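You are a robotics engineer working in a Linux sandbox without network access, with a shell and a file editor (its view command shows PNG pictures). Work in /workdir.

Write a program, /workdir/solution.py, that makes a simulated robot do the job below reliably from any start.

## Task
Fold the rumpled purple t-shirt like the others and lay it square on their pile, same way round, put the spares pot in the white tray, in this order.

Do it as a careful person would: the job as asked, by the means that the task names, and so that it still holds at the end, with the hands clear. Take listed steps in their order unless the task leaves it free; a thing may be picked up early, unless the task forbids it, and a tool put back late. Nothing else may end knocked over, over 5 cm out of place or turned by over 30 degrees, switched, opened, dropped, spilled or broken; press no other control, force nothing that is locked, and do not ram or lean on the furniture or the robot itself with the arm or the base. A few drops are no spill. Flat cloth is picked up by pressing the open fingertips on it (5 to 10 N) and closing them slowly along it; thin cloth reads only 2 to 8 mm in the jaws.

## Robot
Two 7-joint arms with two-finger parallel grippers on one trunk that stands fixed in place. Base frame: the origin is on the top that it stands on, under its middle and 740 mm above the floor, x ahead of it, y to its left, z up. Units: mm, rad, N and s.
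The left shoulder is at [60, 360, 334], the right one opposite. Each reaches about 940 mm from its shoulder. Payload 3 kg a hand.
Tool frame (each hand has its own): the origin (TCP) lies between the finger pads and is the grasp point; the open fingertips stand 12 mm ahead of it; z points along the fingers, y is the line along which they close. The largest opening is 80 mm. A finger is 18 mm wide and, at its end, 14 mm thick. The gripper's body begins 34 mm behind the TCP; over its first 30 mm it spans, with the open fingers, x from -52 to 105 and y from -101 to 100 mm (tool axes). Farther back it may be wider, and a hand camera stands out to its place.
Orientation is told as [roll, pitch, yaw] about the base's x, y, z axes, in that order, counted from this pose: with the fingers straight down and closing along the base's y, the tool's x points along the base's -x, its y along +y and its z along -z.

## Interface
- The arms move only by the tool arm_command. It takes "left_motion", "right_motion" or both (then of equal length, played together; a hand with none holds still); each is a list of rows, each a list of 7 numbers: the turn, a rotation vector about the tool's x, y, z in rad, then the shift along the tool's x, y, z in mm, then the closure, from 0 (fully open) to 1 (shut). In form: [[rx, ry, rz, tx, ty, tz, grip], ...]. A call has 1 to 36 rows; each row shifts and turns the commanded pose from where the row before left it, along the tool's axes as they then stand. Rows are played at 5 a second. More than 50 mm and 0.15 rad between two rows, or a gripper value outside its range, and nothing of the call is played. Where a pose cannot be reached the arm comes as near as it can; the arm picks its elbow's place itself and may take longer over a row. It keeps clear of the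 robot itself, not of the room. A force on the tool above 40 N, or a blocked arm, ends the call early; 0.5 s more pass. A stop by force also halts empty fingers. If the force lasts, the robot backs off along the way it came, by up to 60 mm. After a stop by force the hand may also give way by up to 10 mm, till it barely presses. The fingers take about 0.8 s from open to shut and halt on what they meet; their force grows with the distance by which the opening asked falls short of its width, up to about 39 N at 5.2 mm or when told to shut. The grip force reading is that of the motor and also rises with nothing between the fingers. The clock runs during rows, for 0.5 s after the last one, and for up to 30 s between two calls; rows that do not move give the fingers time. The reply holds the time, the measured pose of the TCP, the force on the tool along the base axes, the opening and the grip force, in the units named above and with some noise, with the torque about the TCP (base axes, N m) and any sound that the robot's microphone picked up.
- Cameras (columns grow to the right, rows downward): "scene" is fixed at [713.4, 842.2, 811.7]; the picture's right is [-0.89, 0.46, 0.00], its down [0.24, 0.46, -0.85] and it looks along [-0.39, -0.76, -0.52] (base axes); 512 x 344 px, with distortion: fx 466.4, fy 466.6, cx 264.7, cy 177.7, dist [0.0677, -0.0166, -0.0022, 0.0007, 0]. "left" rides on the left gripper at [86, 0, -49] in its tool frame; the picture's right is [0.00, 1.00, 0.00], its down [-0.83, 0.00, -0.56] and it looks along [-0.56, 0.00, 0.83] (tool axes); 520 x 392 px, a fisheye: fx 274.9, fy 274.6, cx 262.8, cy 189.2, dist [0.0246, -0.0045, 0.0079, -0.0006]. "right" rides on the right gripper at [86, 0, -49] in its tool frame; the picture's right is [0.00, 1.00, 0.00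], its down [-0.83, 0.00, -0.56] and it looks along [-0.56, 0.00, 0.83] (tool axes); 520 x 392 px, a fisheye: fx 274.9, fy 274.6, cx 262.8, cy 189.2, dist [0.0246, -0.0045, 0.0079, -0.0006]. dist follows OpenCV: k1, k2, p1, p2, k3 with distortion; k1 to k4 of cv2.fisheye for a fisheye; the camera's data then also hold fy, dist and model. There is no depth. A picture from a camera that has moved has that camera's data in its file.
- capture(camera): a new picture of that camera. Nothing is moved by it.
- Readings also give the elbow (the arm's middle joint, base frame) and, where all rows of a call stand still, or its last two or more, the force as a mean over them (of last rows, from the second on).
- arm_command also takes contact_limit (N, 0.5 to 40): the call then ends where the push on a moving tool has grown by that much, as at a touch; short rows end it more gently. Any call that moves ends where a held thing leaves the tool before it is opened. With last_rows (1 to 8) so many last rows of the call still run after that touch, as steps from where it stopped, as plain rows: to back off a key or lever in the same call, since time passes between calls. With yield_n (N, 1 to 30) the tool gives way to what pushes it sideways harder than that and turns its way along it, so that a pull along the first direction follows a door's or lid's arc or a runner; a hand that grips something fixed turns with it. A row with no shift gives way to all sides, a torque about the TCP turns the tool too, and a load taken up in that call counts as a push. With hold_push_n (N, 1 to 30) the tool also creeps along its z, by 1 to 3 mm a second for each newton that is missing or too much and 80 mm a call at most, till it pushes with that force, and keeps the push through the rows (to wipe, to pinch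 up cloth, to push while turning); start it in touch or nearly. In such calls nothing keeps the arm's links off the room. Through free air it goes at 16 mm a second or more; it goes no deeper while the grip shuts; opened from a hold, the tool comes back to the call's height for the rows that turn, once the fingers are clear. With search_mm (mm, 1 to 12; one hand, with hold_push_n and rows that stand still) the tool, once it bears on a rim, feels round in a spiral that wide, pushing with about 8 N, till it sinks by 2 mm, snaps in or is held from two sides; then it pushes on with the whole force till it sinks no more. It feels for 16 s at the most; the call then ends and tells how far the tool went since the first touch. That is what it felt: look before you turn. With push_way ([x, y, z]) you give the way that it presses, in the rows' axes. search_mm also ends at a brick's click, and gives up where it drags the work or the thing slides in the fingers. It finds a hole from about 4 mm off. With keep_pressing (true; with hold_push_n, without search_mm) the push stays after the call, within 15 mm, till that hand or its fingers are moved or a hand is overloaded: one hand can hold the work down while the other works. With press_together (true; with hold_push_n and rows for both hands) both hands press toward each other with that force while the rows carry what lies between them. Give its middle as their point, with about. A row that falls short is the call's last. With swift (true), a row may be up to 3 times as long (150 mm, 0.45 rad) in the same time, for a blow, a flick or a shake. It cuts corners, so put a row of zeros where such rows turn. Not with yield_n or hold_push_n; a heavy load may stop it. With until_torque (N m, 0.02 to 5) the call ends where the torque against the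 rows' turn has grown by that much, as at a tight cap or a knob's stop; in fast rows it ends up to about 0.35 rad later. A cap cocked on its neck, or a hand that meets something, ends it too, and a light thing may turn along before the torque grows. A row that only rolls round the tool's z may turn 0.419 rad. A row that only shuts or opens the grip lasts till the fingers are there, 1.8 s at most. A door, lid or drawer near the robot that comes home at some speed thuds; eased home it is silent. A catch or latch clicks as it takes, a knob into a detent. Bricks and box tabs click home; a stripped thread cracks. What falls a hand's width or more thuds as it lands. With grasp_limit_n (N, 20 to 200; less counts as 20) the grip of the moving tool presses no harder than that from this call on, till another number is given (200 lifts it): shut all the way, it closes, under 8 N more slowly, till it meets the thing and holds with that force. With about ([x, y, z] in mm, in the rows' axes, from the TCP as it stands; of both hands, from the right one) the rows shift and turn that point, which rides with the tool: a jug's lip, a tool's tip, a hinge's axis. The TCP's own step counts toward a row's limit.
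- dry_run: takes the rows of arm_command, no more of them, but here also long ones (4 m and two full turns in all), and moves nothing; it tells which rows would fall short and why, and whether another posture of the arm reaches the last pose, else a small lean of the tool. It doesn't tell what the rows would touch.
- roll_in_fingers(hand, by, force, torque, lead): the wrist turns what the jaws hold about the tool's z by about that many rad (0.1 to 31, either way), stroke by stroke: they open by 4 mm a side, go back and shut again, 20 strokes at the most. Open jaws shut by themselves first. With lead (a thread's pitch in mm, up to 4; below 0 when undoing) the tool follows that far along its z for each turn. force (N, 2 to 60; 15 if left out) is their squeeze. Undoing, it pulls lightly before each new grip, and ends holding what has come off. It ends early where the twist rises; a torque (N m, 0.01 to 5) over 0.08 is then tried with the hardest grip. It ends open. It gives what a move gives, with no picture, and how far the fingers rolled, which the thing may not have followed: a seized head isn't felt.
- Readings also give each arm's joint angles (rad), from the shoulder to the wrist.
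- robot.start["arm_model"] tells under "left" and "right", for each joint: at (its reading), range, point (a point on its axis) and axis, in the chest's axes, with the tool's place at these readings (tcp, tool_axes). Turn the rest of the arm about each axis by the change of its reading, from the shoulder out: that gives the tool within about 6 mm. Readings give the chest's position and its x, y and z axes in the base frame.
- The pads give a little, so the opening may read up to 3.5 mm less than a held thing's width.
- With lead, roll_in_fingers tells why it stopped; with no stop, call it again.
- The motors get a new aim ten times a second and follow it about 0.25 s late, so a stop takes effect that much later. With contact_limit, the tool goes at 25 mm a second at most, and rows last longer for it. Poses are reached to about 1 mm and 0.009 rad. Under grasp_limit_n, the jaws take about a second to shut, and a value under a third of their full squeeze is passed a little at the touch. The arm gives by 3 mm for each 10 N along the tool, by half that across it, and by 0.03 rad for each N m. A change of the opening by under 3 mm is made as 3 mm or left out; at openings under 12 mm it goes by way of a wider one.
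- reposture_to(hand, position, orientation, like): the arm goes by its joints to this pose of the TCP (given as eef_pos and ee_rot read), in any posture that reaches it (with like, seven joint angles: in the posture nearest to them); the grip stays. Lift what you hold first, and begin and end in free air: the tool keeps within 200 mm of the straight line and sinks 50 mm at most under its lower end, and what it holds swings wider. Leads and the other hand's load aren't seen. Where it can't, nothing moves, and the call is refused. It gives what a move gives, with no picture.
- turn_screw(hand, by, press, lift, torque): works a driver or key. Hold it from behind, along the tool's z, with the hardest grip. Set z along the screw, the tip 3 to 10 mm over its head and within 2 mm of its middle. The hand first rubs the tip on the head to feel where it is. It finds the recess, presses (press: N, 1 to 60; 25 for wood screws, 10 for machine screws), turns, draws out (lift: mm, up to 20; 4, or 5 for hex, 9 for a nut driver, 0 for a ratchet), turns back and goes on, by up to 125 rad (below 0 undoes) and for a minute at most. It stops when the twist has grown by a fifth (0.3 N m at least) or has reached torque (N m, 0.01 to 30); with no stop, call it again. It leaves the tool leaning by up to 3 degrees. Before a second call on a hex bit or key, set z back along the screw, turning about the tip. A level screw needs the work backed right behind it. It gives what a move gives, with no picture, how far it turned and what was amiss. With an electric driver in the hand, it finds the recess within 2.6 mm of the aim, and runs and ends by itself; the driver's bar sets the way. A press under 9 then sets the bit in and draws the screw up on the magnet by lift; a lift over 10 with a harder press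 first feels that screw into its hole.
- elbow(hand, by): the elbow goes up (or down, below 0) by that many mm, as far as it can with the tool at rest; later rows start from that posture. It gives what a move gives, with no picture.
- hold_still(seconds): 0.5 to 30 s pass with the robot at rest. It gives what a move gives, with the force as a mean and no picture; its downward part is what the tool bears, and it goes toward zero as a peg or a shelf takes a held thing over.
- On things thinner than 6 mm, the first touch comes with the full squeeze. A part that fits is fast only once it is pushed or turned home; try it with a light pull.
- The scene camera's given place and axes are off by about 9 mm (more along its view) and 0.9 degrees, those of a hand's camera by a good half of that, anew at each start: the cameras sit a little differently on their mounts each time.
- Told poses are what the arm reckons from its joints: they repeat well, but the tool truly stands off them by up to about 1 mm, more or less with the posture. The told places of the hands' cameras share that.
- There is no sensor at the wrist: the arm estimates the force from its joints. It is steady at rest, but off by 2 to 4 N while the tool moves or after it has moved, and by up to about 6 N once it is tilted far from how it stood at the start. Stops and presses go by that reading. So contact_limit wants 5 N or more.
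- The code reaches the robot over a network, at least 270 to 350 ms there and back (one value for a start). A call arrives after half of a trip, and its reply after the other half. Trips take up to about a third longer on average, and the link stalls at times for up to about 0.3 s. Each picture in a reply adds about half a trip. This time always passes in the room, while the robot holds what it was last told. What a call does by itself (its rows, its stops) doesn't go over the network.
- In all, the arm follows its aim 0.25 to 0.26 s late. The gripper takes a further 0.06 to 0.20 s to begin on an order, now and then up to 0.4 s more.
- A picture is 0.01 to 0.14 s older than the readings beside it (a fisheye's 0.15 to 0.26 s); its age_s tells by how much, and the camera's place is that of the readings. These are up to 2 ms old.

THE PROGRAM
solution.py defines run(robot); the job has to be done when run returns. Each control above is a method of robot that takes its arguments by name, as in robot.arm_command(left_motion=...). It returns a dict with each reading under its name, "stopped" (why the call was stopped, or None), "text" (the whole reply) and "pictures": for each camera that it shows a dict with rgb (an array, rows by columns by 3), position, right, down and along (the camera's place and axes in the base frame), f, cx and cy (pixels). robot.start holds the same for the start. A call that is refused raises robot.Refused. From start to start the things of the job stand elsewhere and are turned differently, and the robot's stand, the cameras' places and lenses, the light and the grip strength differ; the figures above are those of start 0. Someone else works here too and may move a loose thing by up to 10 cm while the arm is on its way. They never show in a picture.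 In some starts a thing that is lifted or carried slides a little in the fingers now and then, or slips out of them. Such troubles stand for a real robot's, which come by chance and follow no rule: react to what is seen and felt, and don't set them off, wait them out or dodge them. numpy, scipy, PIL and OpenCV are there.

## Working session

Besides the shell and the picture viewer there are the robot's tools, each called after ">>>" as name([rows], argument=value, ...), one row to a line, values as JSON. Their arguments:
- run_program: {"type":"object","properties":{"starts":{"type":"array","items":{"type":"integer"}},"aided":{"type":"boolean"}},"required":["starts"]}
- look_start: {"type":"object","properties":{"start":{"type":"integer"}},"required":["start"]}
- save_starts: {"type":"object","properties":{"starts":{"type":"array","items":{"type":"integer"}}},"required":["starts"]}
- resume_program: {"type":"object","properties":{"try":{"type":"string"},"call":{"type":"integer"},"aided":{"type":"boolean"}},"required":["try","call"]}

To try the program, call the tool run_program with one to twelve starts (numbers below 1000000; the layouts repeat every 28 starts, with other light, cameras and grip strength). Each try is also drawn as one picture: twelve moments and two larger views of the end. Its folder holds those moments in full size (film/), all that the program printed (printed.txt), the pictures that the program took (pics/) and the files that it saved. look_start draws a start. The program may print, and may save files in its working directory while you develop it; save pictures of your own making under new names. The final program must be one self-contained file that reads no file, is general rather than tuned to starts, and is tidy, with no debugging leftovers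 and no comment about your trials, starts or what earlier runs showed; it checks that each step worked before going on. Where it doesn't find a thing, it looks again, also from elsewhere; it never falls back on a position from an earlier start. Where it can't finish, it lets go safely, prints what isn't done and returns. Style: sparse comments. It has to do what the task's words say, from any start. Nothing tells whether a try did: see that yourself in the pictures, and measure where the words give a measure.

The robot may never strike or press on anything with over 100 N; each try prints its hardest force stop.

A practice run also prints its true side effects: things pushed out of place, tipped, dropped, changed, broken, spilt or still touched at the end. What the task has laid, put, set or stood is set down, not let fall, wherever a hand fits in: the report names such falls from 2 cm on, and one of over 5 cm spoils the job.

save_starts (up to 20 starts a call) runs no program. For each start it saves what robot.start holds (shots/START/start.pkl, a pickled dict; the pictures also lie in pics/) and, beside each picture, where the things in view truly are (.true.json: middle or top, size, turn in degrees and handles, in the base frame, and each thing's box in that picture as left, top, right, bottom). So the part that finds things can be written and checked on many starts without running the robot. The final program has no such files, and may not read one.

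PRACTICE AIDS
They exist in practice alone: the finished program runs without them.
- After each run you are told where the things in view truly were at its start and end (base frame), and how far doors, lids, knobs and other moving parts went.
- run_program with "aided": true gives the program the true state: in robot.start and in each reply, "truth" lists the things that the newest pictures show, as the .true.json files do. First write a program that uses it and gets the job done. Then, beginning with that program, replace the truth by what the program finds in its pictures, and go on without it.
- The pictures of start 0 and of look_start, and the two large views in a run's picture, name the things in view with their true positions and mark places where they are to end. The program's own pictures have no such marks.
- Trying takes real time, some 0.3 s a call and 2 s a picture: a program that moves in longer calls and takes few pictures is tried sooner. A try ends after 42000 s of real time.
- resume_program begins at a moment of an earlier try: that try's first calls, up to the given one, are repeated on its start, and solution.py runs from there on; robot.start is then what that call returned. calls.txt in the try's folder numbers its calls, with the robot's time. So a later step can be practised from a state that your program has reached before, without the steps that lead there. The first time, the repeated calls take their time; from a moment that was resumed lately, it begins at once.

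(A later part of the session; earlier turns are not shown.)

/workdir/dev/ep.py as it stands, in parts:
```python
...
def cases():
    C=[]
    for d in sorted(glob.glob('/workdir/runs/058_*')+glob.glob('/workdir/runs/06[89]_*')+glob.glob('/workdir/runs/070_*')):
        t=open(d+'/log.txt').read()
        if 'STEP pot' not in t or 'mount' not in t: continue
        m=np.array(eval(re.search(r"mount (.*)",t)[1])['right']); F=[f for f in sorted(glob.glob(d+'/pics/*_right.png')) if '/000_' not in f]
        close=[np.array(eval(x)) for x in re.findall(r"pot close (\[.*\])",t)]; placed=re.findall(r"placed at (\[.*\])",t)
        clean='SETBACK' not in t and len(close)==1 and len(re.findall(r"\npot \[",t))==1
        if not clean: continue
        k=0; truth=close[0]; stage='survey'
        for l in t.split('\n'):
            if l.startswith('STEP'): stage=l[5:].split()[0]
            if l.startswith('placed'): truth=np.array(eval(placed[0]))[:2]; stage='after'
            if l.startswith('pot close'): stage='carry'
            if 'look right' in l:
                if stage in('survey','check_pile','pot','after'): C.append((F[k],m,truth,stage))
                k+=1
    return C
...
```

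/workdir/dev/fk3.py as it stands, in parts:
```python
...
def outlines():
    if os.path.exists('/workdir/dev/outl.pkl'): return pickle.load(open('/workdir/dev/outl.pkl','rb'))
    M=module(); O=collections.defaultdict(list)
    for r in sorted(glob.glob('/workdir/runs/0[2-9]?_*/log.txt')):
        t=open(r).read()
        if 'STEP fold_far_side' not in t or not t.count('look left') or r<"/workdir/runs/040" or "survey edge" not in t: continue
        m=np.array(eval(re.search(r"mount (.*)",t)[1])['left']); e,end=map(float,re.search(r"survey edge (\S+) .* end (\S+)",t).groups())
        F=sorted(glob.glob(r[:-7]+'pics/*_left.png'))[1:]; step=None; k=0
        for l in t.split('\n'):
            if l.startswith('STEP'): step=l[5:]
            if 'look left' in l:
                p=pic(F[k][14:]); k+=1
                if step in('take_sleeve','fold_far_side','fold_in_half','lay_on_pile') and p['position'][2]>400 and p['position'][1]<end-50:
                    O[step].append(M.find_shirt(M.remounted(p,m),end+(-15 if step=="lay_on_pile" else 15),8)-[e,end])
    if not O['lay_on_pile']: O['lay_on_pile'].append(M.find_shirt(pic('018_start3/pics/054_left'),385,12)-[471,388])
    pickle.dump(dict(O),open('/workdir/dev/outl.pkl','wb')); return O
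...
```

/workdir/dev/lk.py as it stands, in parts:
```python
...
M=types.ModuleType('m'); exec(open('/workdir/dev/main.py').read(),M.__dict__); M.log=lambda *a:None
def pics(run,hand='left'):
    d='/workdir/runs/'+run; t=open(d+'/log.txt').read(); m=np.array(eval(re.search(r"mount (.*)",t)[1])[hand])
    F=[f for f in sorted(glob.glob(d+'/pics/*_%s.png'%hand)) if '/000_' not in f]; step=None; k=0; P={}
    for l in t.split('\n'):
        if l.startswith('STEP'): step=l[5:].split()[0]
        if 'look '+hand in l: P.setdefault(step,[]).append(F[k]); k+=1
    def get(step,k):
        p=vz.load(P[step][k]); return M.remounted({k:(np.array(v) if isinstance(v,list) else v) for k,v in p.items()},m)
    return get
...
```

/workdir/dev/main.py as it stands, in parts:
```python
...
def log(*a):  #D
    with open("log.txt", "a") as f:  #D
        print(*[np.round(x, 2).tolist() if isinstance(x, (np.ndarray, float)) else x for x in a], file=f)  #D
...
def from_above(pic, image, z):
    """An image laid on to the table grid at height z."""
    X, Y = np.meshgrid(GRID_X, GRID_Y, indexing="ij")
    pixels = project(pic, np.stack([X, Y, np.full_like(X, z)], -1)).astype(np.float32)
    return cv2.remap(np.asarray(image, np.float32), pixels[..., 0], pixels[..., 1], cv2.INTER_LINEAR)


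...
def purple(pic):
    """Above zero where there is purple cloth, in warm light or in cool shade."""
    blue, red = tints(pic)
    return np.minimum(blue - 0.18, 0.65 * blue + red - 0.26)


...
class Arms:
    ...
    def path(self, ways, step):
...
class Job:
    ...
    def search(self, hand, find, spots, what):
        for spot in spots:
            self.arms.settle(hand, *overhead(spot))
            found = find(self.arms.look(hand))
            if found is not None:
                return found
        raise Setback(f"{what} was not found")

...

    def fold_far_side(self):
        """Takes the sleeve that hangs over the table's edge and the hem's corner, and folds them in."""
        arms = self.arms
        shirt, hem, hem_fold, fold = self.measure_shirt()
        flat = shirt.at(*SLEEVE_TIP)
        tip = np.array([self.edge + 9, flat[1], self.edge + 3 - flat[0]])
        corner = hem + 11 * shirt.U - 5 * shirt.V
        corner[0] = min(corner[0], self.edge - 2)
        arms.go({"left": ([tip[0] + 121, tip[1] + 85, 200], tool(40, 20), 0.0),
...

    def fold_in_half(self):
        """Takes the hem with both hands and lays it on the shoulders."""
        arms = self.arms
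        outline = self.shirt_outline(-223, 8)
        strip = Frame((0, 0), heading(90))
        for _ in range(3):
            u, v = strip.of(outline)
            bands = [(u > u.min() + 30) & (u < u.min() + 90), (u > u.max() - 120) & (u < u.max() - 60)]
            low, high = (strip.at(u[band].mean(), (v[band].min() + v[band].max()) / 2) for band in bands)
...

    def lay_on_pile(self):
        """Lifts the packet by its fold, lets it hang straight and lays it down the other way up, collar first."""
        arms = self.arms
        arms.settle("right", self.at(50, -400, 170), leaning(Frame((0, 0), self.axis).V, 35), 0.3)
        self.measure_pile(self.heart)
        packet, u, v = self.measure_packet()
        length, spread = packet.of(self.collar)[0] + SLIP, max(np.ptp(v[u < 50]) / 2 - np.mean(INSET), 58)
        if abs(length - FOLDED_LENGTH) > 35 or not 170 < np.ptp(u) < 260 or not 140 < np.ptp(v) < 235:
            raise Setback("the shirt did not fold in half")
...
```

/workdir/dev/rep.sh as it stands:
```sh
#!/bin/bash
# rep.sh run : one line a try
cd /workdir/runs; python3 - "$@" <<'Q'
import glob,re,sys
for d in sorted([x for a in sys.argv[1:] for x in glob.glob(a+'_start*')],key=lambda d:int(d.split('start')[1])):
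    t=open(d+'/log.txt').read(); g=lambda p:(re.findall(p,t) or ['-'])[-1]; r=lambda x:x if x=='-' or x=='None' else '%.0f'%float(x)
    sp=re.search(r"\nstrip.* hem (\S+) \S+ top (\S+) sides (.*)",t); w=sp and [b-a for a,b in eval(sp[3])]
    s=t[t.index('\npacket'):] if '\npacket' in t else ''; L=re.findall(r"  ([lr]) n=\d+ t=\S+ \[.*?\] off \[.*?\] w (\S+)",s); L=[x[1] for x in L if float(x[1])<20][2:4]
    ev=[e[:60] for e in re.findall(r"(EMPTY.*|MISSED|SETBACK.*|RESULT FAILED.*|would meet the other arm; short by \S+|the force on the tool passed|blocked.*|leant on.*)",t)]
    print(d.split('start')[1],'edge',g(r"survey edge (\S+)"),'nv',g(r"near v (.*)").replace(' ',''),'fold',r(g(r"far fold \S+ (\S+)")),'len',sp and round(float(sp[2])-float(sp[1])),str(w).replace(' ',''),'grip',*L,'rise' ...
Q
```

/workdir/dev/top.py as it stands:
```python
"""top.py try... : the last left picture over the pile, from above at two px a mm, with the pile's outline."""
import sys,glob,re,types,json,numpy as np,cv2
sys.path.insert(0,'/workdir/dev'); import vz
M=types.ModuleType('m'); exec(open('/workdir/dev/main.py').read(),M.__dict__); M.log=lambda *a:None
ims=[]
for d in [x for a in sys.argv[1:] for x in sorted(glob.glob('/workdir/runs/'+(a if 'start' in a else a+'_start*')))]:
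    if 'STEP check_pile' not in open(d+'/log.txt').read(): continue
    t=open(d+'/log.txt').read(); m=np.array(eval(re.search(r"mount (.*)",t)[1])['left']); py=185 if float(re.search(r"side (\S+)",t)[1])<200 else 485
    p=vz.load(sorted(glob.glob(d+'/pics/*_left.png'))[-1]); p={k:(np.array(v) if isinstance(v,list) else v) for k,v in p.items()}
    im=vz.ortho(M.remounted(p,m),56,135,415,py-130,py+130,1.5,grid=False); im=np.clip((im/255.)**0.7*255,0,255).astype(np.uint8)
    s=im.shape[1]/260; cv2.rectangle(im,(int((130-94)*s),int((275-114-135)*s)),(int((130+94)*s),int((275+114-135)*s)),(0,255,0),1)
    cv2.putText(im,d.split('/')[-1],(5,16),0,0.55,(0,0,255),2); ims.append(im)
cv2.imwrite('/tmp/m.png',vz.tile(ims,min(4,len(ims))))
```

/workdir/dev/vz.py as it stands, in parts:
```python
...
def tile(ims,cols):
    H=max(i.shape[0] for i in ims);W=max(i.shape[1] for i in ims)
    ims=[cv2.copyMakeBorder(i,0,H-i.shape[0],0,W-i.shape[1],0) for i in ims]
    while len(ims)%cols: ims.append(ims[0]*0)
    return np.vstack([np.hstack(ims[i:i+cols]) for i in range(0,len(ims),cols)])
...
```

>>> run_program(starts=[159,160,161,162,163,164,165,166,167,168,169,170])

```text
start 159: the program ran to its end; ended at 274 s after 116 calls; force stops 1, the hardest at 48 N; side effects: none; picture: runs/073_start159/film.png
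truly, at the start (base frame, mm): purple t-shirt middle [302.0, -194.0, 22.0], its own corners (two of the hem, then the upper outer ends) [[357.0, -183.0, 3.0], [296.0, -198.0, 2.0], [285.0, -126.0, 1.0], [316.0, -316.0, 2.0]], the middle of its top edge [249.0, -217.0, 2.0], 22% lying open; spares pot middle [112.0, -581.0, 17.0], turned -134.0 degrees; order tray top [286.0, -548.0, 4.0], turned 104.0 degrees; white tray middle [286.0, -548.0, 11.0], turned 104.0 degrees
truly, at the end (base frame, mm): purple t-shirt middle [278.0, 189.0, 57.0], its own corners (two of the hem, then the upper outer ends) [[192.0, 177.0, 48.0], [175.0, 210.0, 43.0], [233.0, 130.0, 63.0], [242.0, 254.0, 59.0]], the middle of its top edge [170.0, 194.0, 43.0], 24% lying open; spares pot middle [286.0, -550.0, 21.0], turned -115.0 degrees; order tray top [286.0, -548.0, 4.0], turned 104.0 degrees; white tray middle [286.0, -548.0, 11.0], turned 104.0 degrees; folded purple t-shirt middle [275.0, 185.0, 31.0], turned 91.0 degrees; folded purple t-shirt middle [265.0, 181.0, 10.0], turned 89.0 degrees

start 160: the program ran to its end; ended at 263 s after 113 calls; force stops 0; side effects: none; picture: runs/073_start160/film.png
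truly, at the start (base frame, mm): purple t-shirt middle [286.0, 78.0, 22.0], its own corners (two of the hem, then the upper outer ends) [[340.0, 92.0, 3.0], [281.0, 73.0, 2.0], [265.0, 145.0, 1.0], [309.0, -43.0, 2.0]], the middle of its top edge [235.0, 52.0, 2.0], 22% lying open; spares pot middle [288.0, -369.0, 17.0], turned 28.0 degrees; order tray top [178.0, -149.0, 4.0], turned 20.0 degrees; white tray middle [178.0, -149.0, 11.0], turned 20.0 degrees
truly, at the end (base frame, mm): purple t-shirt middle [279.0, 485.0, 55.0], its own corners (two of the hem, then the upper outer ends) [[188.0, 435.0, 51.0], [192.0, 534.0, 44.0], [234.0, 429.0, 66.0], [225.0, 525.0, 58.0]], the middle of its top edge [169.0, 490.0, 43.0], 27% lying open; spares pot middle [182.0, -148.0, 21.0], turned 29.0 degrees; order tray top [178.0, -149.0, 4.0], turned 20.0 degrees; white tray middle [178.0, -149.0, 11.0], turned 20.0 degrees; folded purple t-shirt middle [275.0, 485.0, 31.0], turned 91.0 degrees; folded purple t-shirt middle [265.0, 481.0, 10.0], turned 89.0 degrees

start 161: the program ran to its end; ended at 260 s after 113 calls; force stops 0; side effects: none; picture: runs/073_start161/film.png
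truly, at the start (base frame, mm): purple t-shirt middle [277.0, 157.0, 22.0], its own corners (two of the hem, then the upper outer ends) [[322.0, 189.0, 3.0], [274.0, 150.0, 2.0], [233.0, 211.0, 1.0], [343.0, 53.0, 2.0]], the middle of its top edge [239.0, 113.0, 2.0], 22% lying open; spares pot middle [104.0, -213.0, 17.0], turned 63.0 degrees; order tray top [321.0, -135.0, 4.0], turned 125.0 degrees; white tray middle [321.0, -135.0, 11.0], turned 125.0 degrees
truly, at the end (base frame, mm): purple t-shirt middle [283.0, 488.0, 55.0], its own corners (two of the hem, then the upper outer ends) [[185.0, 457.0, 47.0], [184.0, 533.0, 57.0], [252.0, 432.0, 60.0], [241.0, 545.0, 53.0]], the middle of its top edge [178.0, 490.0, 52.0], 25% lying open; spares pot middle [321.0, -140.0, 21.0], turned 11.0 degrees; order tray top [321.0, -135.0, 4.0], turned 125.0 degrees; white tray middle [321.0, -135.0, 11.0], turned 125.0 degrees; folded purple t-shirt middle [275.0, 485.0, 31.0], turned 91.0 degrees; folded purple t-shirt middle [265.0, 481.0, 10.0], turned 89.0 degrees

start 162: the program ran to its end; ended at 270 s after 113 calls; force stops 0; side effects: none; picture: runs/073_start162/film.png
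truly, at the start (base frame, mm): purple t-shirt middle [266.0, -175.0, 22.0], its own corners (two of the hem, then the upper outer ends) [[321.0, -166.0, 3.0], [261.0, -179.0, 2.0], [251.0, -106.0, 1.0], [277.0, -297.0, 2.0]], the middle of its top edge [212.0, -196.0, 2.0], 22% lying open; spares pot middle [54.0, -631.0, 17.0], turned 17.0 degrees; order tray top [228.0, -585.0, 4.0], turned 71.0 degrees; white tray middle [228.0, -585.0, 11.0], turned 71.0 degrees
truly, at the end (base frame, mm): purple t-shirt middle [279.0, 190.0, 55.0], its own corners (two of the hem, then the upper outer ends) [[198.0, 157.0, 50.0], [199.0, 216.0, 45.0], [225.0, 123.0, 62.0], [252.0, 249.0, 58.0]], the middle of its top edge [160.0, 203.0, 42.0], 27% lying open; spares pot middle [230.0, -586.0, 21.0], turned 27.0 degrees; order tray top [228.0, -585.0, 4.0], turned 71.0 degrees; white tray middle [228.0, -585.0, 11.0], turned 71.0 degrees; folded purple t-shirt middle [276.0, 186.0, 31.0], turned 90.0 degrees; folded purple t-shirt middle [266.0, 182.0, 10.0], turned 88.0 degrees

start 163: the program ran to its end; ended at 286 s after 114 calls; force stops 0; side effects: none; picture: runs/073_start163/film.png
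truly, at the start (base frame, mm): purple t-shirt middle [216.0, 87.0, 22.0], its own corners (two of the hem, then the upper outer ends) [[269.0, 103.0, 3.0], [211.0, 82.0, 2.0], [192.0, 153.0, 1.0], [244.0, -33.0, 2.0]], the middle of its top edge [165.0, 59.0, 2.0], 22% lying open; spares pot middle [146.0, -230.0, 17.0], turned 54.0 degrees; order tray top [189.0, -124.0, 4.0], turned 172.0 degrees
truly, at the end (base frame, mm): purple t-shirt middle [285.0, 489.0, 56.0], its own corners (two of the hem, then the upper outer ends) [[195.0, 452.0, 49.0], [201.0, 530.0, 52.0], [240.0, 434.0, 70.0], [254.0, 559.0, 54.0]], the middle of its top edge [177.0, 487.0, 43.0], 26% lying open; spares pot middle [193.0, -128.0, 21.0], turned 25.0 degrees; order tray top [189.0, -124.0, 4.0], turned 172.0 degrees; white tray middle [189.0, -124.0, 11.0], turned 172.0 degrees; folded purple t-shirt middle [275.0, 485.0, 31.0], turned 91.0 degrees; folded purple t-shirt middle [265.0, 481.0, 10.0], turned 89.0 degrees

start 164: the program ran to its end; ended at 259 s after 115 calls; force stops 0; side effects: none; picture: runs/073_start164/film.png
truly, at the start (base frame, mm): purple t-shirt middle [278.0, -185.0, 22.0], its own corners (two of the hem, then the upper outer ends) [[334.0, -183.0, 3.0], [272.0, -189.0, 2.0], [272.0, -115.0, 1.0], [274.0, -308.0, 2.0]], the middle of its top edge [222.0, -199.0, 2.0], 22% lying open; spares pot middle [211.0, -659.0, 17.0], turned 98.0 degrees; order tray top [289.0, -513.0, 4.0], turned 70.0 degrees; white tray middle [289.0, -513.0, 11.0], turned 70.0 degrees
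truly, at the end (base frame, mm): purple t-shirt middle [281.0, 185.0, 57.0], its own corners (two of the hem, then the upper outer ends) [[191.0, 163.0, 57.0], [191.0, 212.0, 47.0], [243.0, 128.0, 66.0], [248.0, 248.0, 58.0]], the middle of its top edge [177.0, 180.0, 43.0], 24% lying open; spares pot middle [287.0, -514.0, 21.0], turned 98.0 degrees; order tray top [289.0, -513.0, 4.0], turned 70.0 degrees; white tray middle [289.0, -513.0, 11.0], turned 70.0 degrees; folded purple t-shirt middle [275.0, 185.0, 31.0], turned 91.0 degrees; folded purple t-shirt middle [265.0, 181.0, 10.0], turned 89.0 degrees

start 165: the program ran to its end; ended at 268 s after 113 calls; force stops 0; side effects: none; picture: runs/073_start165/film.png
truly, at the start (base frame, mm): purple t-shirt middle [225.0, 71.0, 22.0], its own corners (two of the hem, then the upper outer ends) [[275.0, 96.0, 3.0], [221.0, 65.0, 2.0], [190.0, 132.0, 1.0], [272.0, -42.0, 2.0]], the middle of its top edge [180.0, 35.0, 2.0], 22% lying open; spares pot middle [48.0, -115.0, 17.0], turned -36.0 degrees; order tray top [289.0, -287.0, 4.0], turned 112.0 degrees; white tray middle [289.0, -287.0, 11.0], turned 112.0 degrees
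truly, at the end (base frame, mm): purple t-shirt middle [280.0, 487.0, 55.0], its own corners (two of the hem, then the upper outer ends) [[192.0, 453.0, 46.0], [204.0, 536.0, 47.0], [240.0, 427.0, 60.0], [239.0, 555.0, 58.0]], the middle of its top edge [163.0, 480.0, 43.0], 26% lying open; spares pot middle [290.0, -288.0, 21.0], turned -27.0 degrees; order tray top [289.0, -287.0, 4.0], turned 112.0 degrees; white tray middle [289.0, -287.0, 11.0], turned 112.0 degrees; folded purple t-shirt middle [276.0, 485.0, 31.0], turned 91.0 degrees; folded purple t-shirt middle [266.0, 481.0, 10.0], turned 89.0 degrees

start 166: the program ran to its end; ended at 288 s after 115 calls; force stops 0; side effects: none; picture: runs/073_start166/film.png
truly, at the start (base frame, mm): purple t-shirt middle [224.0, 30.0, 22.0], its own corners (two of the hem, then the upper outer ends) [[273.0, 56.0, 3.0], [220.0, 24.0, 2.0], [188.0, 91.0, 1.0], [273.0, -83.0, 2.0]], the middle of its top edge [179.0, -7.0, 2.0], 22% lying open; spares pot middle [143.0, -218.0, 17.0], turned -126.0 degrees; order tray top [268.0, -215.0, 4.0], turned -52.0 degrees; white tray middle [268.0, -215.0, 11.0], turned -52.0 degrees
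truly, at the end (base frame, mm): purple t-shirt middle [284.0, 489.0, 57.0], its own corners (two of the hem, then the upper outer ends) [[186.0, 437.0, 49.0], [195.0, 531.0, 52.0], [246.0, 434.0, 71.0], [260.0, 555.0, 58.0]], the middle of its top edge [175.0, 490.0, 43.0], 25% lying open; spares pot middle [271.0, -216.0, 21.0], turned -166.0 degrees; order tray top [267.0, -216.0, 4.0], turned -52.0 degrees; white tray middle [267.0, -216.0, 11.0], turned -52.0 degrees; folded purple t-shirt middle [276.0, 485.0, 31.0], turned 91.0 degrees; folded purple t-shirt middle [266.0, 481.0, 10.0], turned 89.0 degrees

start 167: the program ran to its end; ended at 271 s after 120 calls; force stops 1, the hardest at 40 N; side effects: none; picture: runs/073_start167/film.png
truly, at the start (base frame, mm): purple t-shirt middle [306.0, 72.0, 22.0], its own corners (two of the hem, then the upper outer ends) [[361.0, 72.0, 3.0], [300.0, 68.0, 2.0], [302.0, 142.0, 1.0], [297.0, -51.0, 2.0]], the middle of its top edge [249.0, 59.0, 2.0], 22% lying open; spares pot middle [245.0, -368.0, 17.0], turned -82.0 degrees; order tray top [205.0, -147.0, 4.0], turned 155.0 degrees
truly, at the end (base frame, mm): purple t-shirt middle [276.0, 483.0, 56.0], its own corners (two of the hem, then the upper outer ends) [[207.0, 427.0, 44.0], [201.0, 542.0, 50.0], [217.0, 423.0, 68.0], [211.0, 531.0, 54.0]], the middle of its top edge [158.0, 473.0, 29.0], 28% lying open; spares pot middle [202.0, -148.0, 21.0], turned -81.0 degrees; order tray top [205.0, -147.0, 4.0], turned 155.0 degrees; white tray middle [205.0, -147.0, 11.0], turned 155.0 degrees; folded purple t-shirt middle [278.0, 485.0, 31.0], turned 92.0 degrees; folded purple t-shirt middle [268.0, 480.0, 10.0], turned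 89.0 degrees
Not done: folding the shirt on to the pile, because the finished pile was not found.

start 168: the program ran to its end; ended at 270 s after 113 calls; force stops 0; side effects: none; picture: runs/073_start168/film.png
truly, at the start (base frame, mm): purple t-shirt middle [244.0, 104.0, 22.0], its own corners (two of the hem, then the upper outer ends) [[299.0, 110.0, 3.0], [238.0, 100.0, 2.0], [232.0, 173.0, 1.0], [248.0, -19.0, 2.0]], the middle of its top edge [189.0, 86.0, 2.0], 22% lying open; spares pot middle [40.0, -150.0, 17.0], turned 95.0 degrees; order tray top [315.0, -341.0, 4.0], turned -136.0 degrees; white tray middle [315.0, -341.0, 11.0], turned -136.0 degrees
truly, at the end (base frame, mm): purple t-shirt middle [283.0, 485.0, 57.0], its own corners (two of the hem, then the upper outer ends) [[198.0, 430.0, 48.0], [194.0, 521.0, 54.0], [243.0, 430.0, 72.0], [246.0, 549.0, 55.0]], the middle of its top edge [172.0, 483.0, 43.0], 25% lying open; spares pot middle [308.0, -344.0, 21.0], turned 81.0 degrees; order tray top [315.0, -341.0, 4.0], turned -136.0 degrees; white tray middle [315.0, -341.0, 11.0], turned -136.0 degrees; folded purple t-shirt middle [275.0, 485.0, 31.0], turned 91.0 degrees; folded purple t-shirt middle [265.0, 481.0, 10.0], turned 89.0 degrees

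start 169: the program ran to its end; ended at 270 s after 113 calls; force stops 0; side effects: none; picture: runs/073_start169/film.png
truly, at the start (base frame, mm): purple t-shirt middle [212.0, 45.0, 22.0], its own corners (two of the hem, then the upper outer ends) [[264.0, 64.0, 3.0], [208.0, 40.0, 2.0], [184.0, 110.0, 1.0], [247.0, -73.0, 2.0]], the middle of its top edge [164.0, 14.0, 2.0], 22% lying open; spares pot middle [131.0, -145.0, 17.0], turned -120.0 degrees; order tray top [295.0, -222.0, 4.0], turned 94.0 degrees; white tray middle [295.0, -222.0, 11.0], turned 94.0 degrees
truly, at the end (base frame, mm): purple t-shirt middle [284.0, 490.0, 57.0], its own corners (two of the hem, then the upper outer ends) [[195.0, 450.0, 46.0], [204.0, 517.0, 52.0], [235.0, 429.0, 68.0], [255.0, 554.0, 61.0]], the middle of its top edge [176.0, 506.0, 43.0], 26% lying open; spares pot middle [296.0, -224.0, 21.0], turned -141.0 degrees; order tray top [295.0, -222.0, 4.0], turned 94.0 degrees; white tray middle [295.0, -222.0, 11.0], turned 94.0 degrees; folded purple t-shirt middle [275.0, 485.0, 31.0], turned 91.0 degrees; folded purple t-shirt middle [265.0, 481.0, 10.0], turned 89.0 degrees

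start 170: the program ran to its end; ended at 255 s after 113 calls; force stops 0; side effects: none; picture: runs/073_start170/film.png
truly, at the start (base frame, mm): purple t-shirt middle [313.0, 123.0, 22.0], its own corners (two of the hem, then the upper outer ends) [[358.0, 156.0, 3.0], [310.0, 116.0, 2.0], [268.0, 176.0, 1.0], [380.0, 19.0, 1.0]], the middle of its top edge [276.0, 79.0, 2.0], 22% lying open; spares pot middle [52.0, -177.0, 17.0], turned -151.0 degrees; order tray top [277.0, -146.0, 4.0], turned -162.0 degrees; white tray middle [277.0, -146.0, 11.0], turned -162.0 degrees
truly, at the end (base frame, mm): purple t-shirt middle [276.0, 484.0, 54.0], its own corners (two of the hem, then the upper outer ends) [[194.0, 444.0, 45.0], [191.0, 527.0, 43.0], [224.0, 426.0, 63.0], [230.0, 530.0, 57.0]], the middle of its top edge [156.0, 484.0, 36.0], 27% lying open; spares pot middle [273.0, -152.0, 21.0], turned 139.0 degrees; order tray top [277.0, -146.0, 4.0], turned -162.0 degrees; white tray middle [277.0, -146.0, 11.0], turned -162.0 degrees; folded purple t-shirt middle [275.0, 485.0, 31.0], turned 91.0 degrees; folded purple t-shirt middle [265.0, 481.0, 10.0], turned 89.0 degrees
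```

```bash
cd /workdir/dev; ./rep.sh 073; python3 top.py 073; for n in 159 167; do grep -B3 -A3 "force on the tool passed" ../runs/073_start$n/log.txt | cut -c1-260; done
```

```text
159 edge 472.0 nv [-90,-91,-87,-85,-80,-85,-87] fold 80 len 435 [144,157,161,164,161,168,171] grip 6.3 7.8 rise 0 size 225 186 heart -4 EMPTY ['right'] the force on the tool passed the force on the tool passed
160 edge 469.0 nv [-82,-85,-82,-79,-74,-80,-81] fold 85 len 414 [164,169,168,167,163,168,169] grip 6.7 7.0 rise 4 size 219 194 heart -8
161 edge 472.0 nv [-96,-95,-92,-90,-89,-89,-90] fold 76 len 427 [160,167,169,168,166,168,168] grip 7.1 7.1 rise 0 size 220 190 heart -0
162 edge 469.0 nv [-66,-77,-74,-72,-68,-77,-81] fold 85 len 416 [151,164,164,159,154,161,165] grip 6.3 7.4 rise 0 size 226 186 heart -10
163 edge 468.0 nv [-88,-98,-97,-88,-84,-91,-91] fold 73 len 423 [161,169,173,167,159,168,167] grip 6.6 6.6 rise 5 size 220 192 heart 1
164 edge 472.0 nv [-96,-98,-97,-90,-87,-91,-93] fold 74 len 428 [151,163,168,164,163,171,170] grip 7.4 7.6 rise 4 size 221 190 heart 1
165 edge 471.0 nv [-84,-95,-90,-82,-75,-86,-87] fold 77 len 418 [153,170,167,161,154,167,165] grip 8.1 6.2 rise 1 size 224 192 heart 10
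166 edge 475.0 nv [-82,-89,-89,-88,-82,-85,-88] fold 78 len 429 [150,164,165,165,160,166,163] grip 6.5 7.0 rise -2 size 223 187 heart -5
167 edge 470.0 nv [-84,-89,-87,-85,-74,-88,-93] fold 73 len 403 [170,172,167,164,153,166,165] grip 7.3 7.0 rise 7 size - - heart - the force on the tool passed the force on the tool passed RESULT FAILED folding the shirt on to the pile the finished 
168 edge 474.0 nv [-89,-94,-94,-89,-84,-91,-86] fold 74 len 425 [153,163,166,165,158,169,163] grip 7.4 7.0 rise 4 size 224 183 heart 0
169 edge 471.0 nv [-68,-76,-76,-77,-75,-79,-83] fold 86 len 426 [148,162,163,163,162,165,168] grip 7.7 7.3 rise -2 size 226 192 heart -16
170 edge 469.0 nv [-76,-84,-82,-73,-73,-76,-78] fold 87 len 414 [156,163,160,156,159,161,163] grip 7.2 8.0 rise 0 size 225 190 heart -7
   EMPTY ['right']
  r n=3 t=129.5 [469.4, -361.7, 49.8] off [-0.01, -0.24, -0.2] w 30.0 F [0.3, -0.3, -0.5] q [-0.4, 0.3, 0.3, 2.7, -0.4, 0.2, -1.3]
  r n=9 t=135.5 [465.6, -355.2, 15.9] off [0.49, 0.74, 3.6] w 3.6 F [-0.5, 0.0, 1.8] q [-0.2, 0.4, 0.2, 2.6, -0.5, 0.1, -1.2]
   TEXT stopped in row 9 (right hand): the force on the tool passed its limit at 48 N (the readings are from after the stop); the commanded pose is now the measured one ['stops so far: 1, the hardest at 48 N', 'stopped in row 9 (right hand): the force on the t
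  r n=1 t=136.6 [466.3, -355.7, 14.8] off [1.19, 0.24, 2.5] w 3.8 F [-4.1, 0.0, 21.0] q [-0.2, 0.4, 0.2, 2.6, -0.5, 0.1, -1.2]
far fold 61.79 79.6 release -110.34 -51.29
  l n=35 t=144.4 [317.6, -34.3, 82.6] off [0.32, 0.3, 0.6] w 2.5 F [-0.4, -1.9, -1.9] q [-0.1, 0.6, 0.8, 2.5, 1.6, 0.7, -3.5]
cuff [304.74, -60.57] [0.17, 0.98] [303.0, -63.07] [306.0, -62.0]
  l n=2 t=41.0 [305.9, -48.7, 90.4] off [0.48, 0.58, 0.4] w 48.3 F [1.5, -0.1, 1.2] q [0.8, 0.3, 0.2, 2.5, -0.2, 0.4, -0.6]
  l n=10 t=43.4 [305.5, -48.5, 12.8] off [0.08, 0.78, 0.5] w 48.3 F [1.8, 0.5, 1.4] q [0.8, 0.5, 0.1, 2.4, -0.3, 0.2, -0.5]
   TEXT stopped in row 7 (left hand): the force on the tool passed its limit at 40 N (the readings are from after the stop); the commanded pose is now the measured one ['stops so far: 1, the hardest at 40 N', 'stopped in row 7 (left hand): the force on the too
  l n=4 t=51.2 [305.9, -49.5, 12.7] off [0.48, -0.22, 0.4] w 3.1 F [3.0, 3.1, 3.4] q [0.8, 0.5, 0.1, 2.4, -0.3, 0.2, -0.5]
  l n=16 t=55.3 [389.7, 35.2, 660.2] off [0.7, -0.95, 0.2] w 3.1 F [1.5, 0.0, -1.4] q [0.6, -0.4, -0.0, 1.8, 0.4, 1.5, -0.9]
STEP take_hem
```

View /tmp/m.png

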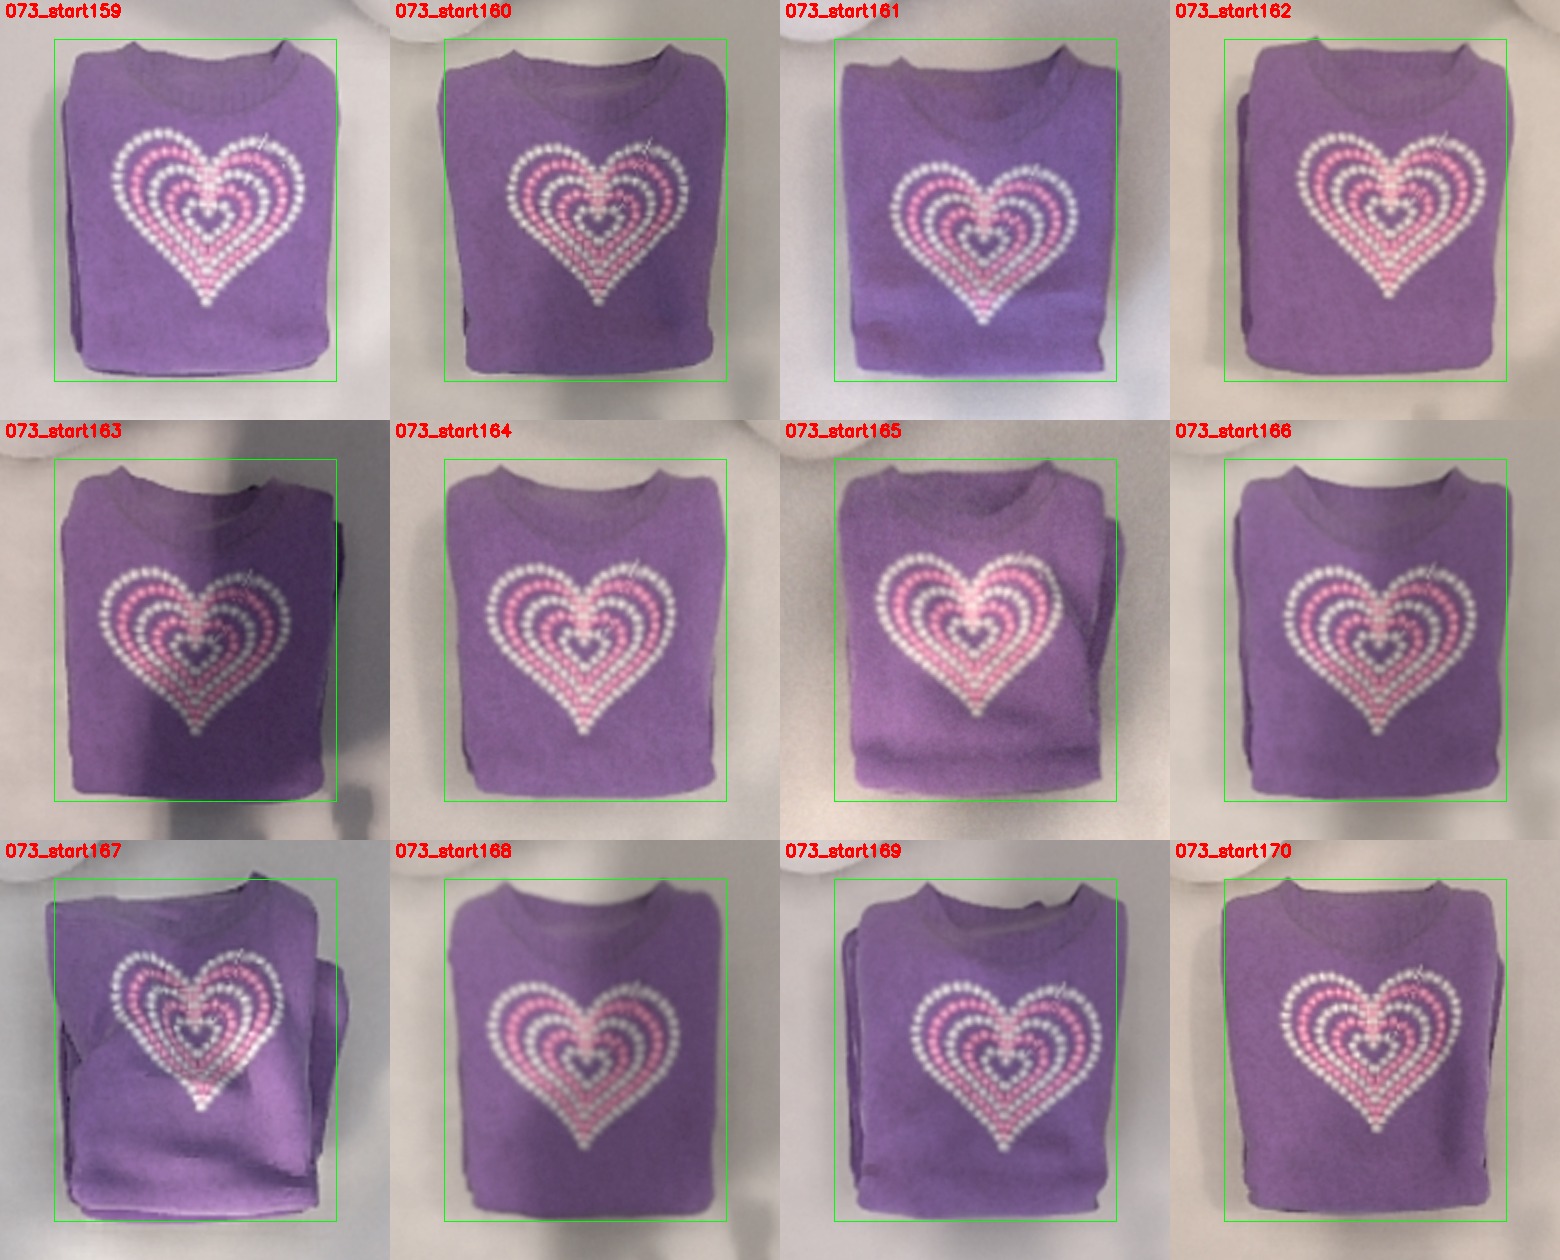

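```bash
cd /workdir/dev; cat > /tmp/t.py <<'EOF'
import sys; sys.path.insert(0,'/workdir/dev')
from lk import *
rows=[]
for run in sys.argv[1:]:
    g=pics(run); t=open('/workdir/runs/'+run+'/log.txt').read(); end=float(re.search(r"survey edge.* end (\S+)",t)[1]); row=[]
    for step,k in (('fold_far_side',0),('fold_in_half',0),('lay_on_pile',1)):
        p=g(step,k); im=M.from_above(p,p['rgb'],6)[60+130:60+520,860+int(end)-480:860+int(end)+30][:,:,::-1]
        m=(M.from_above(p,M.purple(p),6)>0)[60+130:60+520,860+int(end)-480:860+int(end)+30]
        lo,hi=np.percentile(im[m].mean(1),[1,99]); im=np.clip((im-lo*0.7)/(hi*1.15-lo*0.7)*255,0,255).astype(np.uint8).copy()
        cv2.putText(im,run+' '+step,(5,16),0,0.5,(0,0,255),1); row.append(im)
    rows.append(np.hstack(row))
cv2.imwrite('/tmp/m.png',np.vstack(rows))
EOF
cp /tmp/t.py st3.py; python3 st3.py 073_start167 068_start97 073_start168; for r in 073_start167 068_start97 073_start168; do grep "^shirt neck\|^far fold\|^strip\|^hem grips\|^packet\|^hang lead\|^tip\|^sleeve\|^lowest" ../runs/$r/log.txt | cut -c1-230; echo; done
```

```text
lowest [389.0, 36.15, 660.0] inf
lowest [412.34, 26.75, 152.14] 1.46
sleeve [428.2, 135.56] [-0.96, 0.27]
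shirt neck [373.86, 354.25] hem [470.0, -61.0] diag 426.24 axis 84.22 near v [-84, -89, -87, -85, -74, -88, -93]
tip [479.0, 250.51, -131.59] [490.51, 228.24, -134.19] 1.04 [[479.0, 218.0, -159.0], [479.0, 221.0, -148.0], [479.0, 214.0, -152.0]]
far fold 64.7 73.28 release -116.93 -63.72
strip [337.58, 0.5] 85.1 hem -46.07 -59.93 top 356.77 sides [(-85, 85), (-86, 86), (-82, 85), (-79, 85), (-72, 81), (-83, 83), (-79, 86)]
hem grips {'right': np.float64(-63.882713876261676), 'left': np.float64(70.60995446842716)} {'left': np.float64(-38.616845446413194), 'right': np.float64(-39.067861771591765)}
packet [352.7, 141.14] length 229.35 extent -0.2 213.44 sides [(-85, 85), (-86, 85), (-88, 82), (-92, 83), (-92, 86), (-72, 87)]
hang lead -3.35 rise 7.47 corner 72.31 short 17.95 spread 59.26

lowest [391.0, 32.63, 660.0] inf
lowest [410.9, 15.78, 152.63] 0.14
sleeve [422.69, 131.41] [-0.95, 0.3]
shirt neck [382.88, 348.91] hem [473.0, -64.0] diag 422.63 axis 83.5 near v [-94, -94, -91, -88, -77, -89, -92]
tip [481.0, 242.26, -137.28] [486.7, 222.12, -139.15] 2.36 [[481.0, 215.0, -154.0], [481.0, 219.0, -145.0], [481.0, 218.0, -144.0]]
far fold 59.2 69.83 release -114.96 -72.12
strip [334.71, -2.7] 84.88 hem -42.37 -60.26 top 354.08 sides [(-82, 83), (-79, 80), (-75, 80), (-72, 80), (-66, 78), (-86, 85)]
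hem grips {'right': np.float64(-61.18206844443213), 'left': np.float64(68.81793155556787)} {'left': np.float64(-35.37331950107052), 'right': np.float64(-35.37331950107052)}
packet [352.5, 135.61] length 228.74 extent 0.0 211.66 sides [(-77, 78), (-78, 78), (-77, 77), (-91, 81), (-87, 83), (-68, 85)]
hang lead 0.14 rise 7.77 corner 69.47 short 18.53 spread 57

lowest [393.0, 33.15, 660.0] inf
lowest [402.21, 5.09, 155.06] 2.0
sleeve [431.71, 142.49] [-0.97, 0.24]
shirt neck [386.87, 372.7] hem [484.0, -64.0] diag 447.37 axis 83.73 near v [-89, -94, -94, -89, -84, -91, -86]
tip [483.0, 266.96, -139.7] [477.14, 258.81, -143.41] 0.75 [[483.0, 262.0, -133.0], [483.0, 262.0, -137.0], [483.0, 264.0, -136.0]]
far fold 59.25 73.98 release -102.82 -62.21
strip [341.55, -1.38] 84.97 hem -46.11 -59.96 top 379.23 sides [(-74, 79), (-82, 81), (-83, 83), (-81, 84), (-75, 83), (-85, 84), (-76, 87)]
hem grips {'right': np.float64(-56.2873506750682), 'left': np.float64(71.78185725704296)} {'left': np.float64(-34.02251647666263), 'right': np.float64(-39.1102347713454)}
packet [358.84, 159.81] length 231.14 extent 0.0 213.16 sides [(-84, 84), (-80, 83), (-80, 84), (-85, 85), (-80, 85), (-74, 82)]
hang lead -0.25 rise 3.77 corner 78.46 short 10.54 spread 58
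```

View /tmp/m.png

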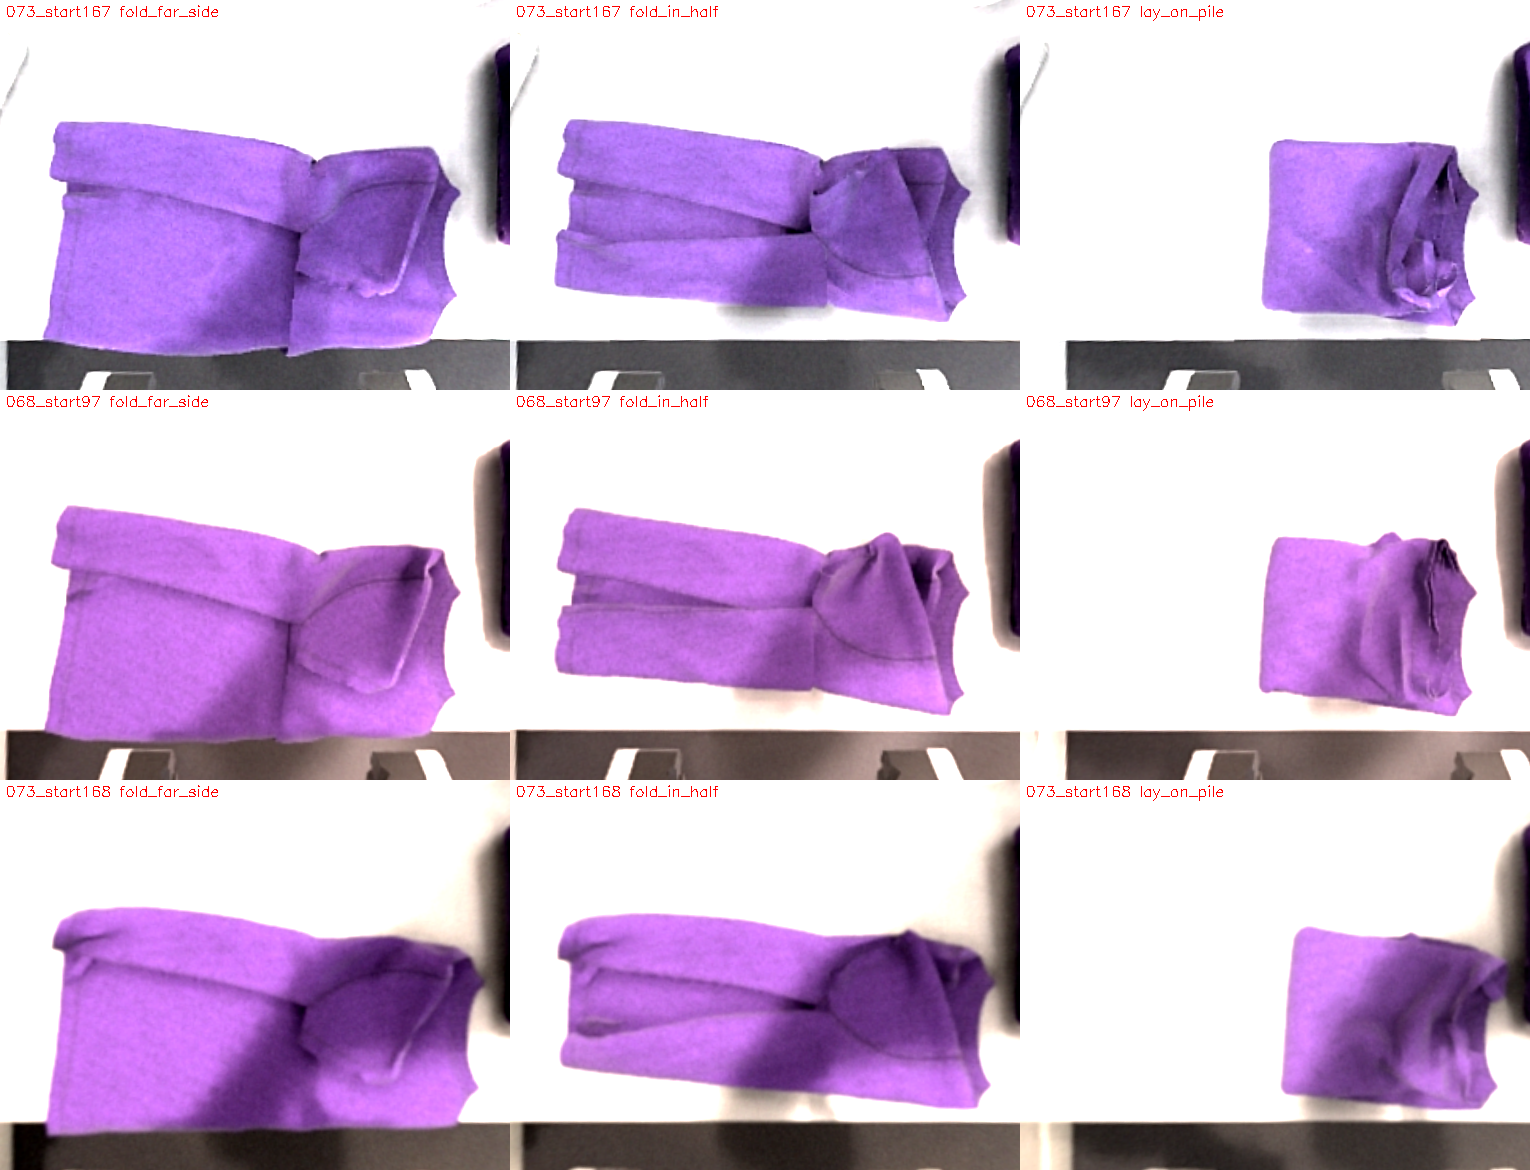

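```bash
cd /workdir/dev; cat > pl.py <<'EOF'
import sys; sys.path.insert(0,'/workdir/dev')
from lk import *
R=[]
for d in sorted(glob.glob('/workdir/runs/058_*')+glob.glob('/workdir/runs/06[89]_*')+glob.glob('/workdir/runs/07[023]_*')+sum([glob.glob('/workdir/runs/%s_*'%a) for a in sys.argv[1:]],[])):
    t=open(d+'/log.txt').read(); m=re.search(r"shirt neck (\[.*?\]) hem (\[.*?\]) diag (\S+) axis (\S+)",t)
    if not m: continue
    sp=re.search(r"\nstrip.* hem (\S+) \S+ top (\S+)",t); e,end=map(float,re.search(r"survey edge (\S+) .* end (\S+)",t).groups())
    s=t[t.index('STEP spread'):]; F=re.findall(r"  ([lr]) n=\d+ .* w (\S+) F (\[.*?\])",s)[:4]
    R.append((float(m[3]),d.split('/')[-1],round(eval(m[1])[1]-end),round(eval(m[2])[1]-end),float(m[4]),sp and round(float(sp[2])-float(sp[1])),[f[1] for f in F[:2]]))
R.sort()
for r in R[:16]: print(*r)
print(len(R),np.percentile([r[0] for r in R],[10,25,50,75,90,100]))
ims=[]
for r in R[:20]:
    run=r[1]; t=open('/workdir/runs/'+run+'/log.txt').read(); end=float(re.search(r"survey edge.* end (\S+)",t)[1]); p=pics(run)('fold_far_side',0)
    sl=np.s_[60+220:60+510,860+int(end)-480:860+int(end)+10]; im=M.from_above(p,p['rgb'],6)[sl][:,:,::-1]; m=(M.from_above(p,M.purple(p),6)>0)[sl]
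    lo,hi=np.percentile(im[m].mean(1),[1,99]); im=np.clip((im-lo*0.7)/(hi*1.15-lo*0.7)*255,0,255).astype(np.uint8).copy(); cv2.putText(im,run+' %.0f'%r[0],(5,20),0,0.7,(0,0,255),2); ims.append(cv2.resize(im,None,fx=.8,fy=.8))
cv2.imwrite('/tmp/m.png',vz.tile(ims,4))
EOF
python3 pl.py
```

```text
422.63 068_start97 -24 -437 83.5 396 ['3.1', '2.4']
426.24 073_start167 -22 -437 84.22 403 ['3.1', '2.4']
433.16 069_start116 -12 -432 85.1 410 ['2.9', '2.6']
433.45 072_start135 1 -415 87.28 None ['3.1', '2.3']
436.67 073_start170 -3 -426 85.53 414 ['3.2', '2.4']
436.83 070_start143 -16 -446 81.61 410 ['3.0', '2.5']
437.47 073_start160 -7 -433 84.15 414 ['3.2', '2.6']
437.8 058_start86 -7 -433 84.55 415 ['3.2', '2.5']
438.26 072_start132 -9 -436 83.86 None ['3.1', '2.3']
440.06 070_start120 -6 -436 83.54 416 ['3.0', '2.7']
441.26 058_start95 -7 -438 83.77 416 ['3.7', '2.6']
441.57 068_start103 -14 -450 80.83 417 ['3.3', '2.4']
442.07 058_start88 -1 -429 85.75 416 ['3.5', '2.2']
442.52 058_start91 -12 -446 82.67 425 ['3.5', '2.3']
442.8 070_start123 -12 -443 84.39 411 ['3.2', '2.8']
442.86 068_start106 -12 -448 81.47 411 ['3.2', '2.6']
70 [437.767 443.11  446.3   449.475 451.998 461.49 ]
```

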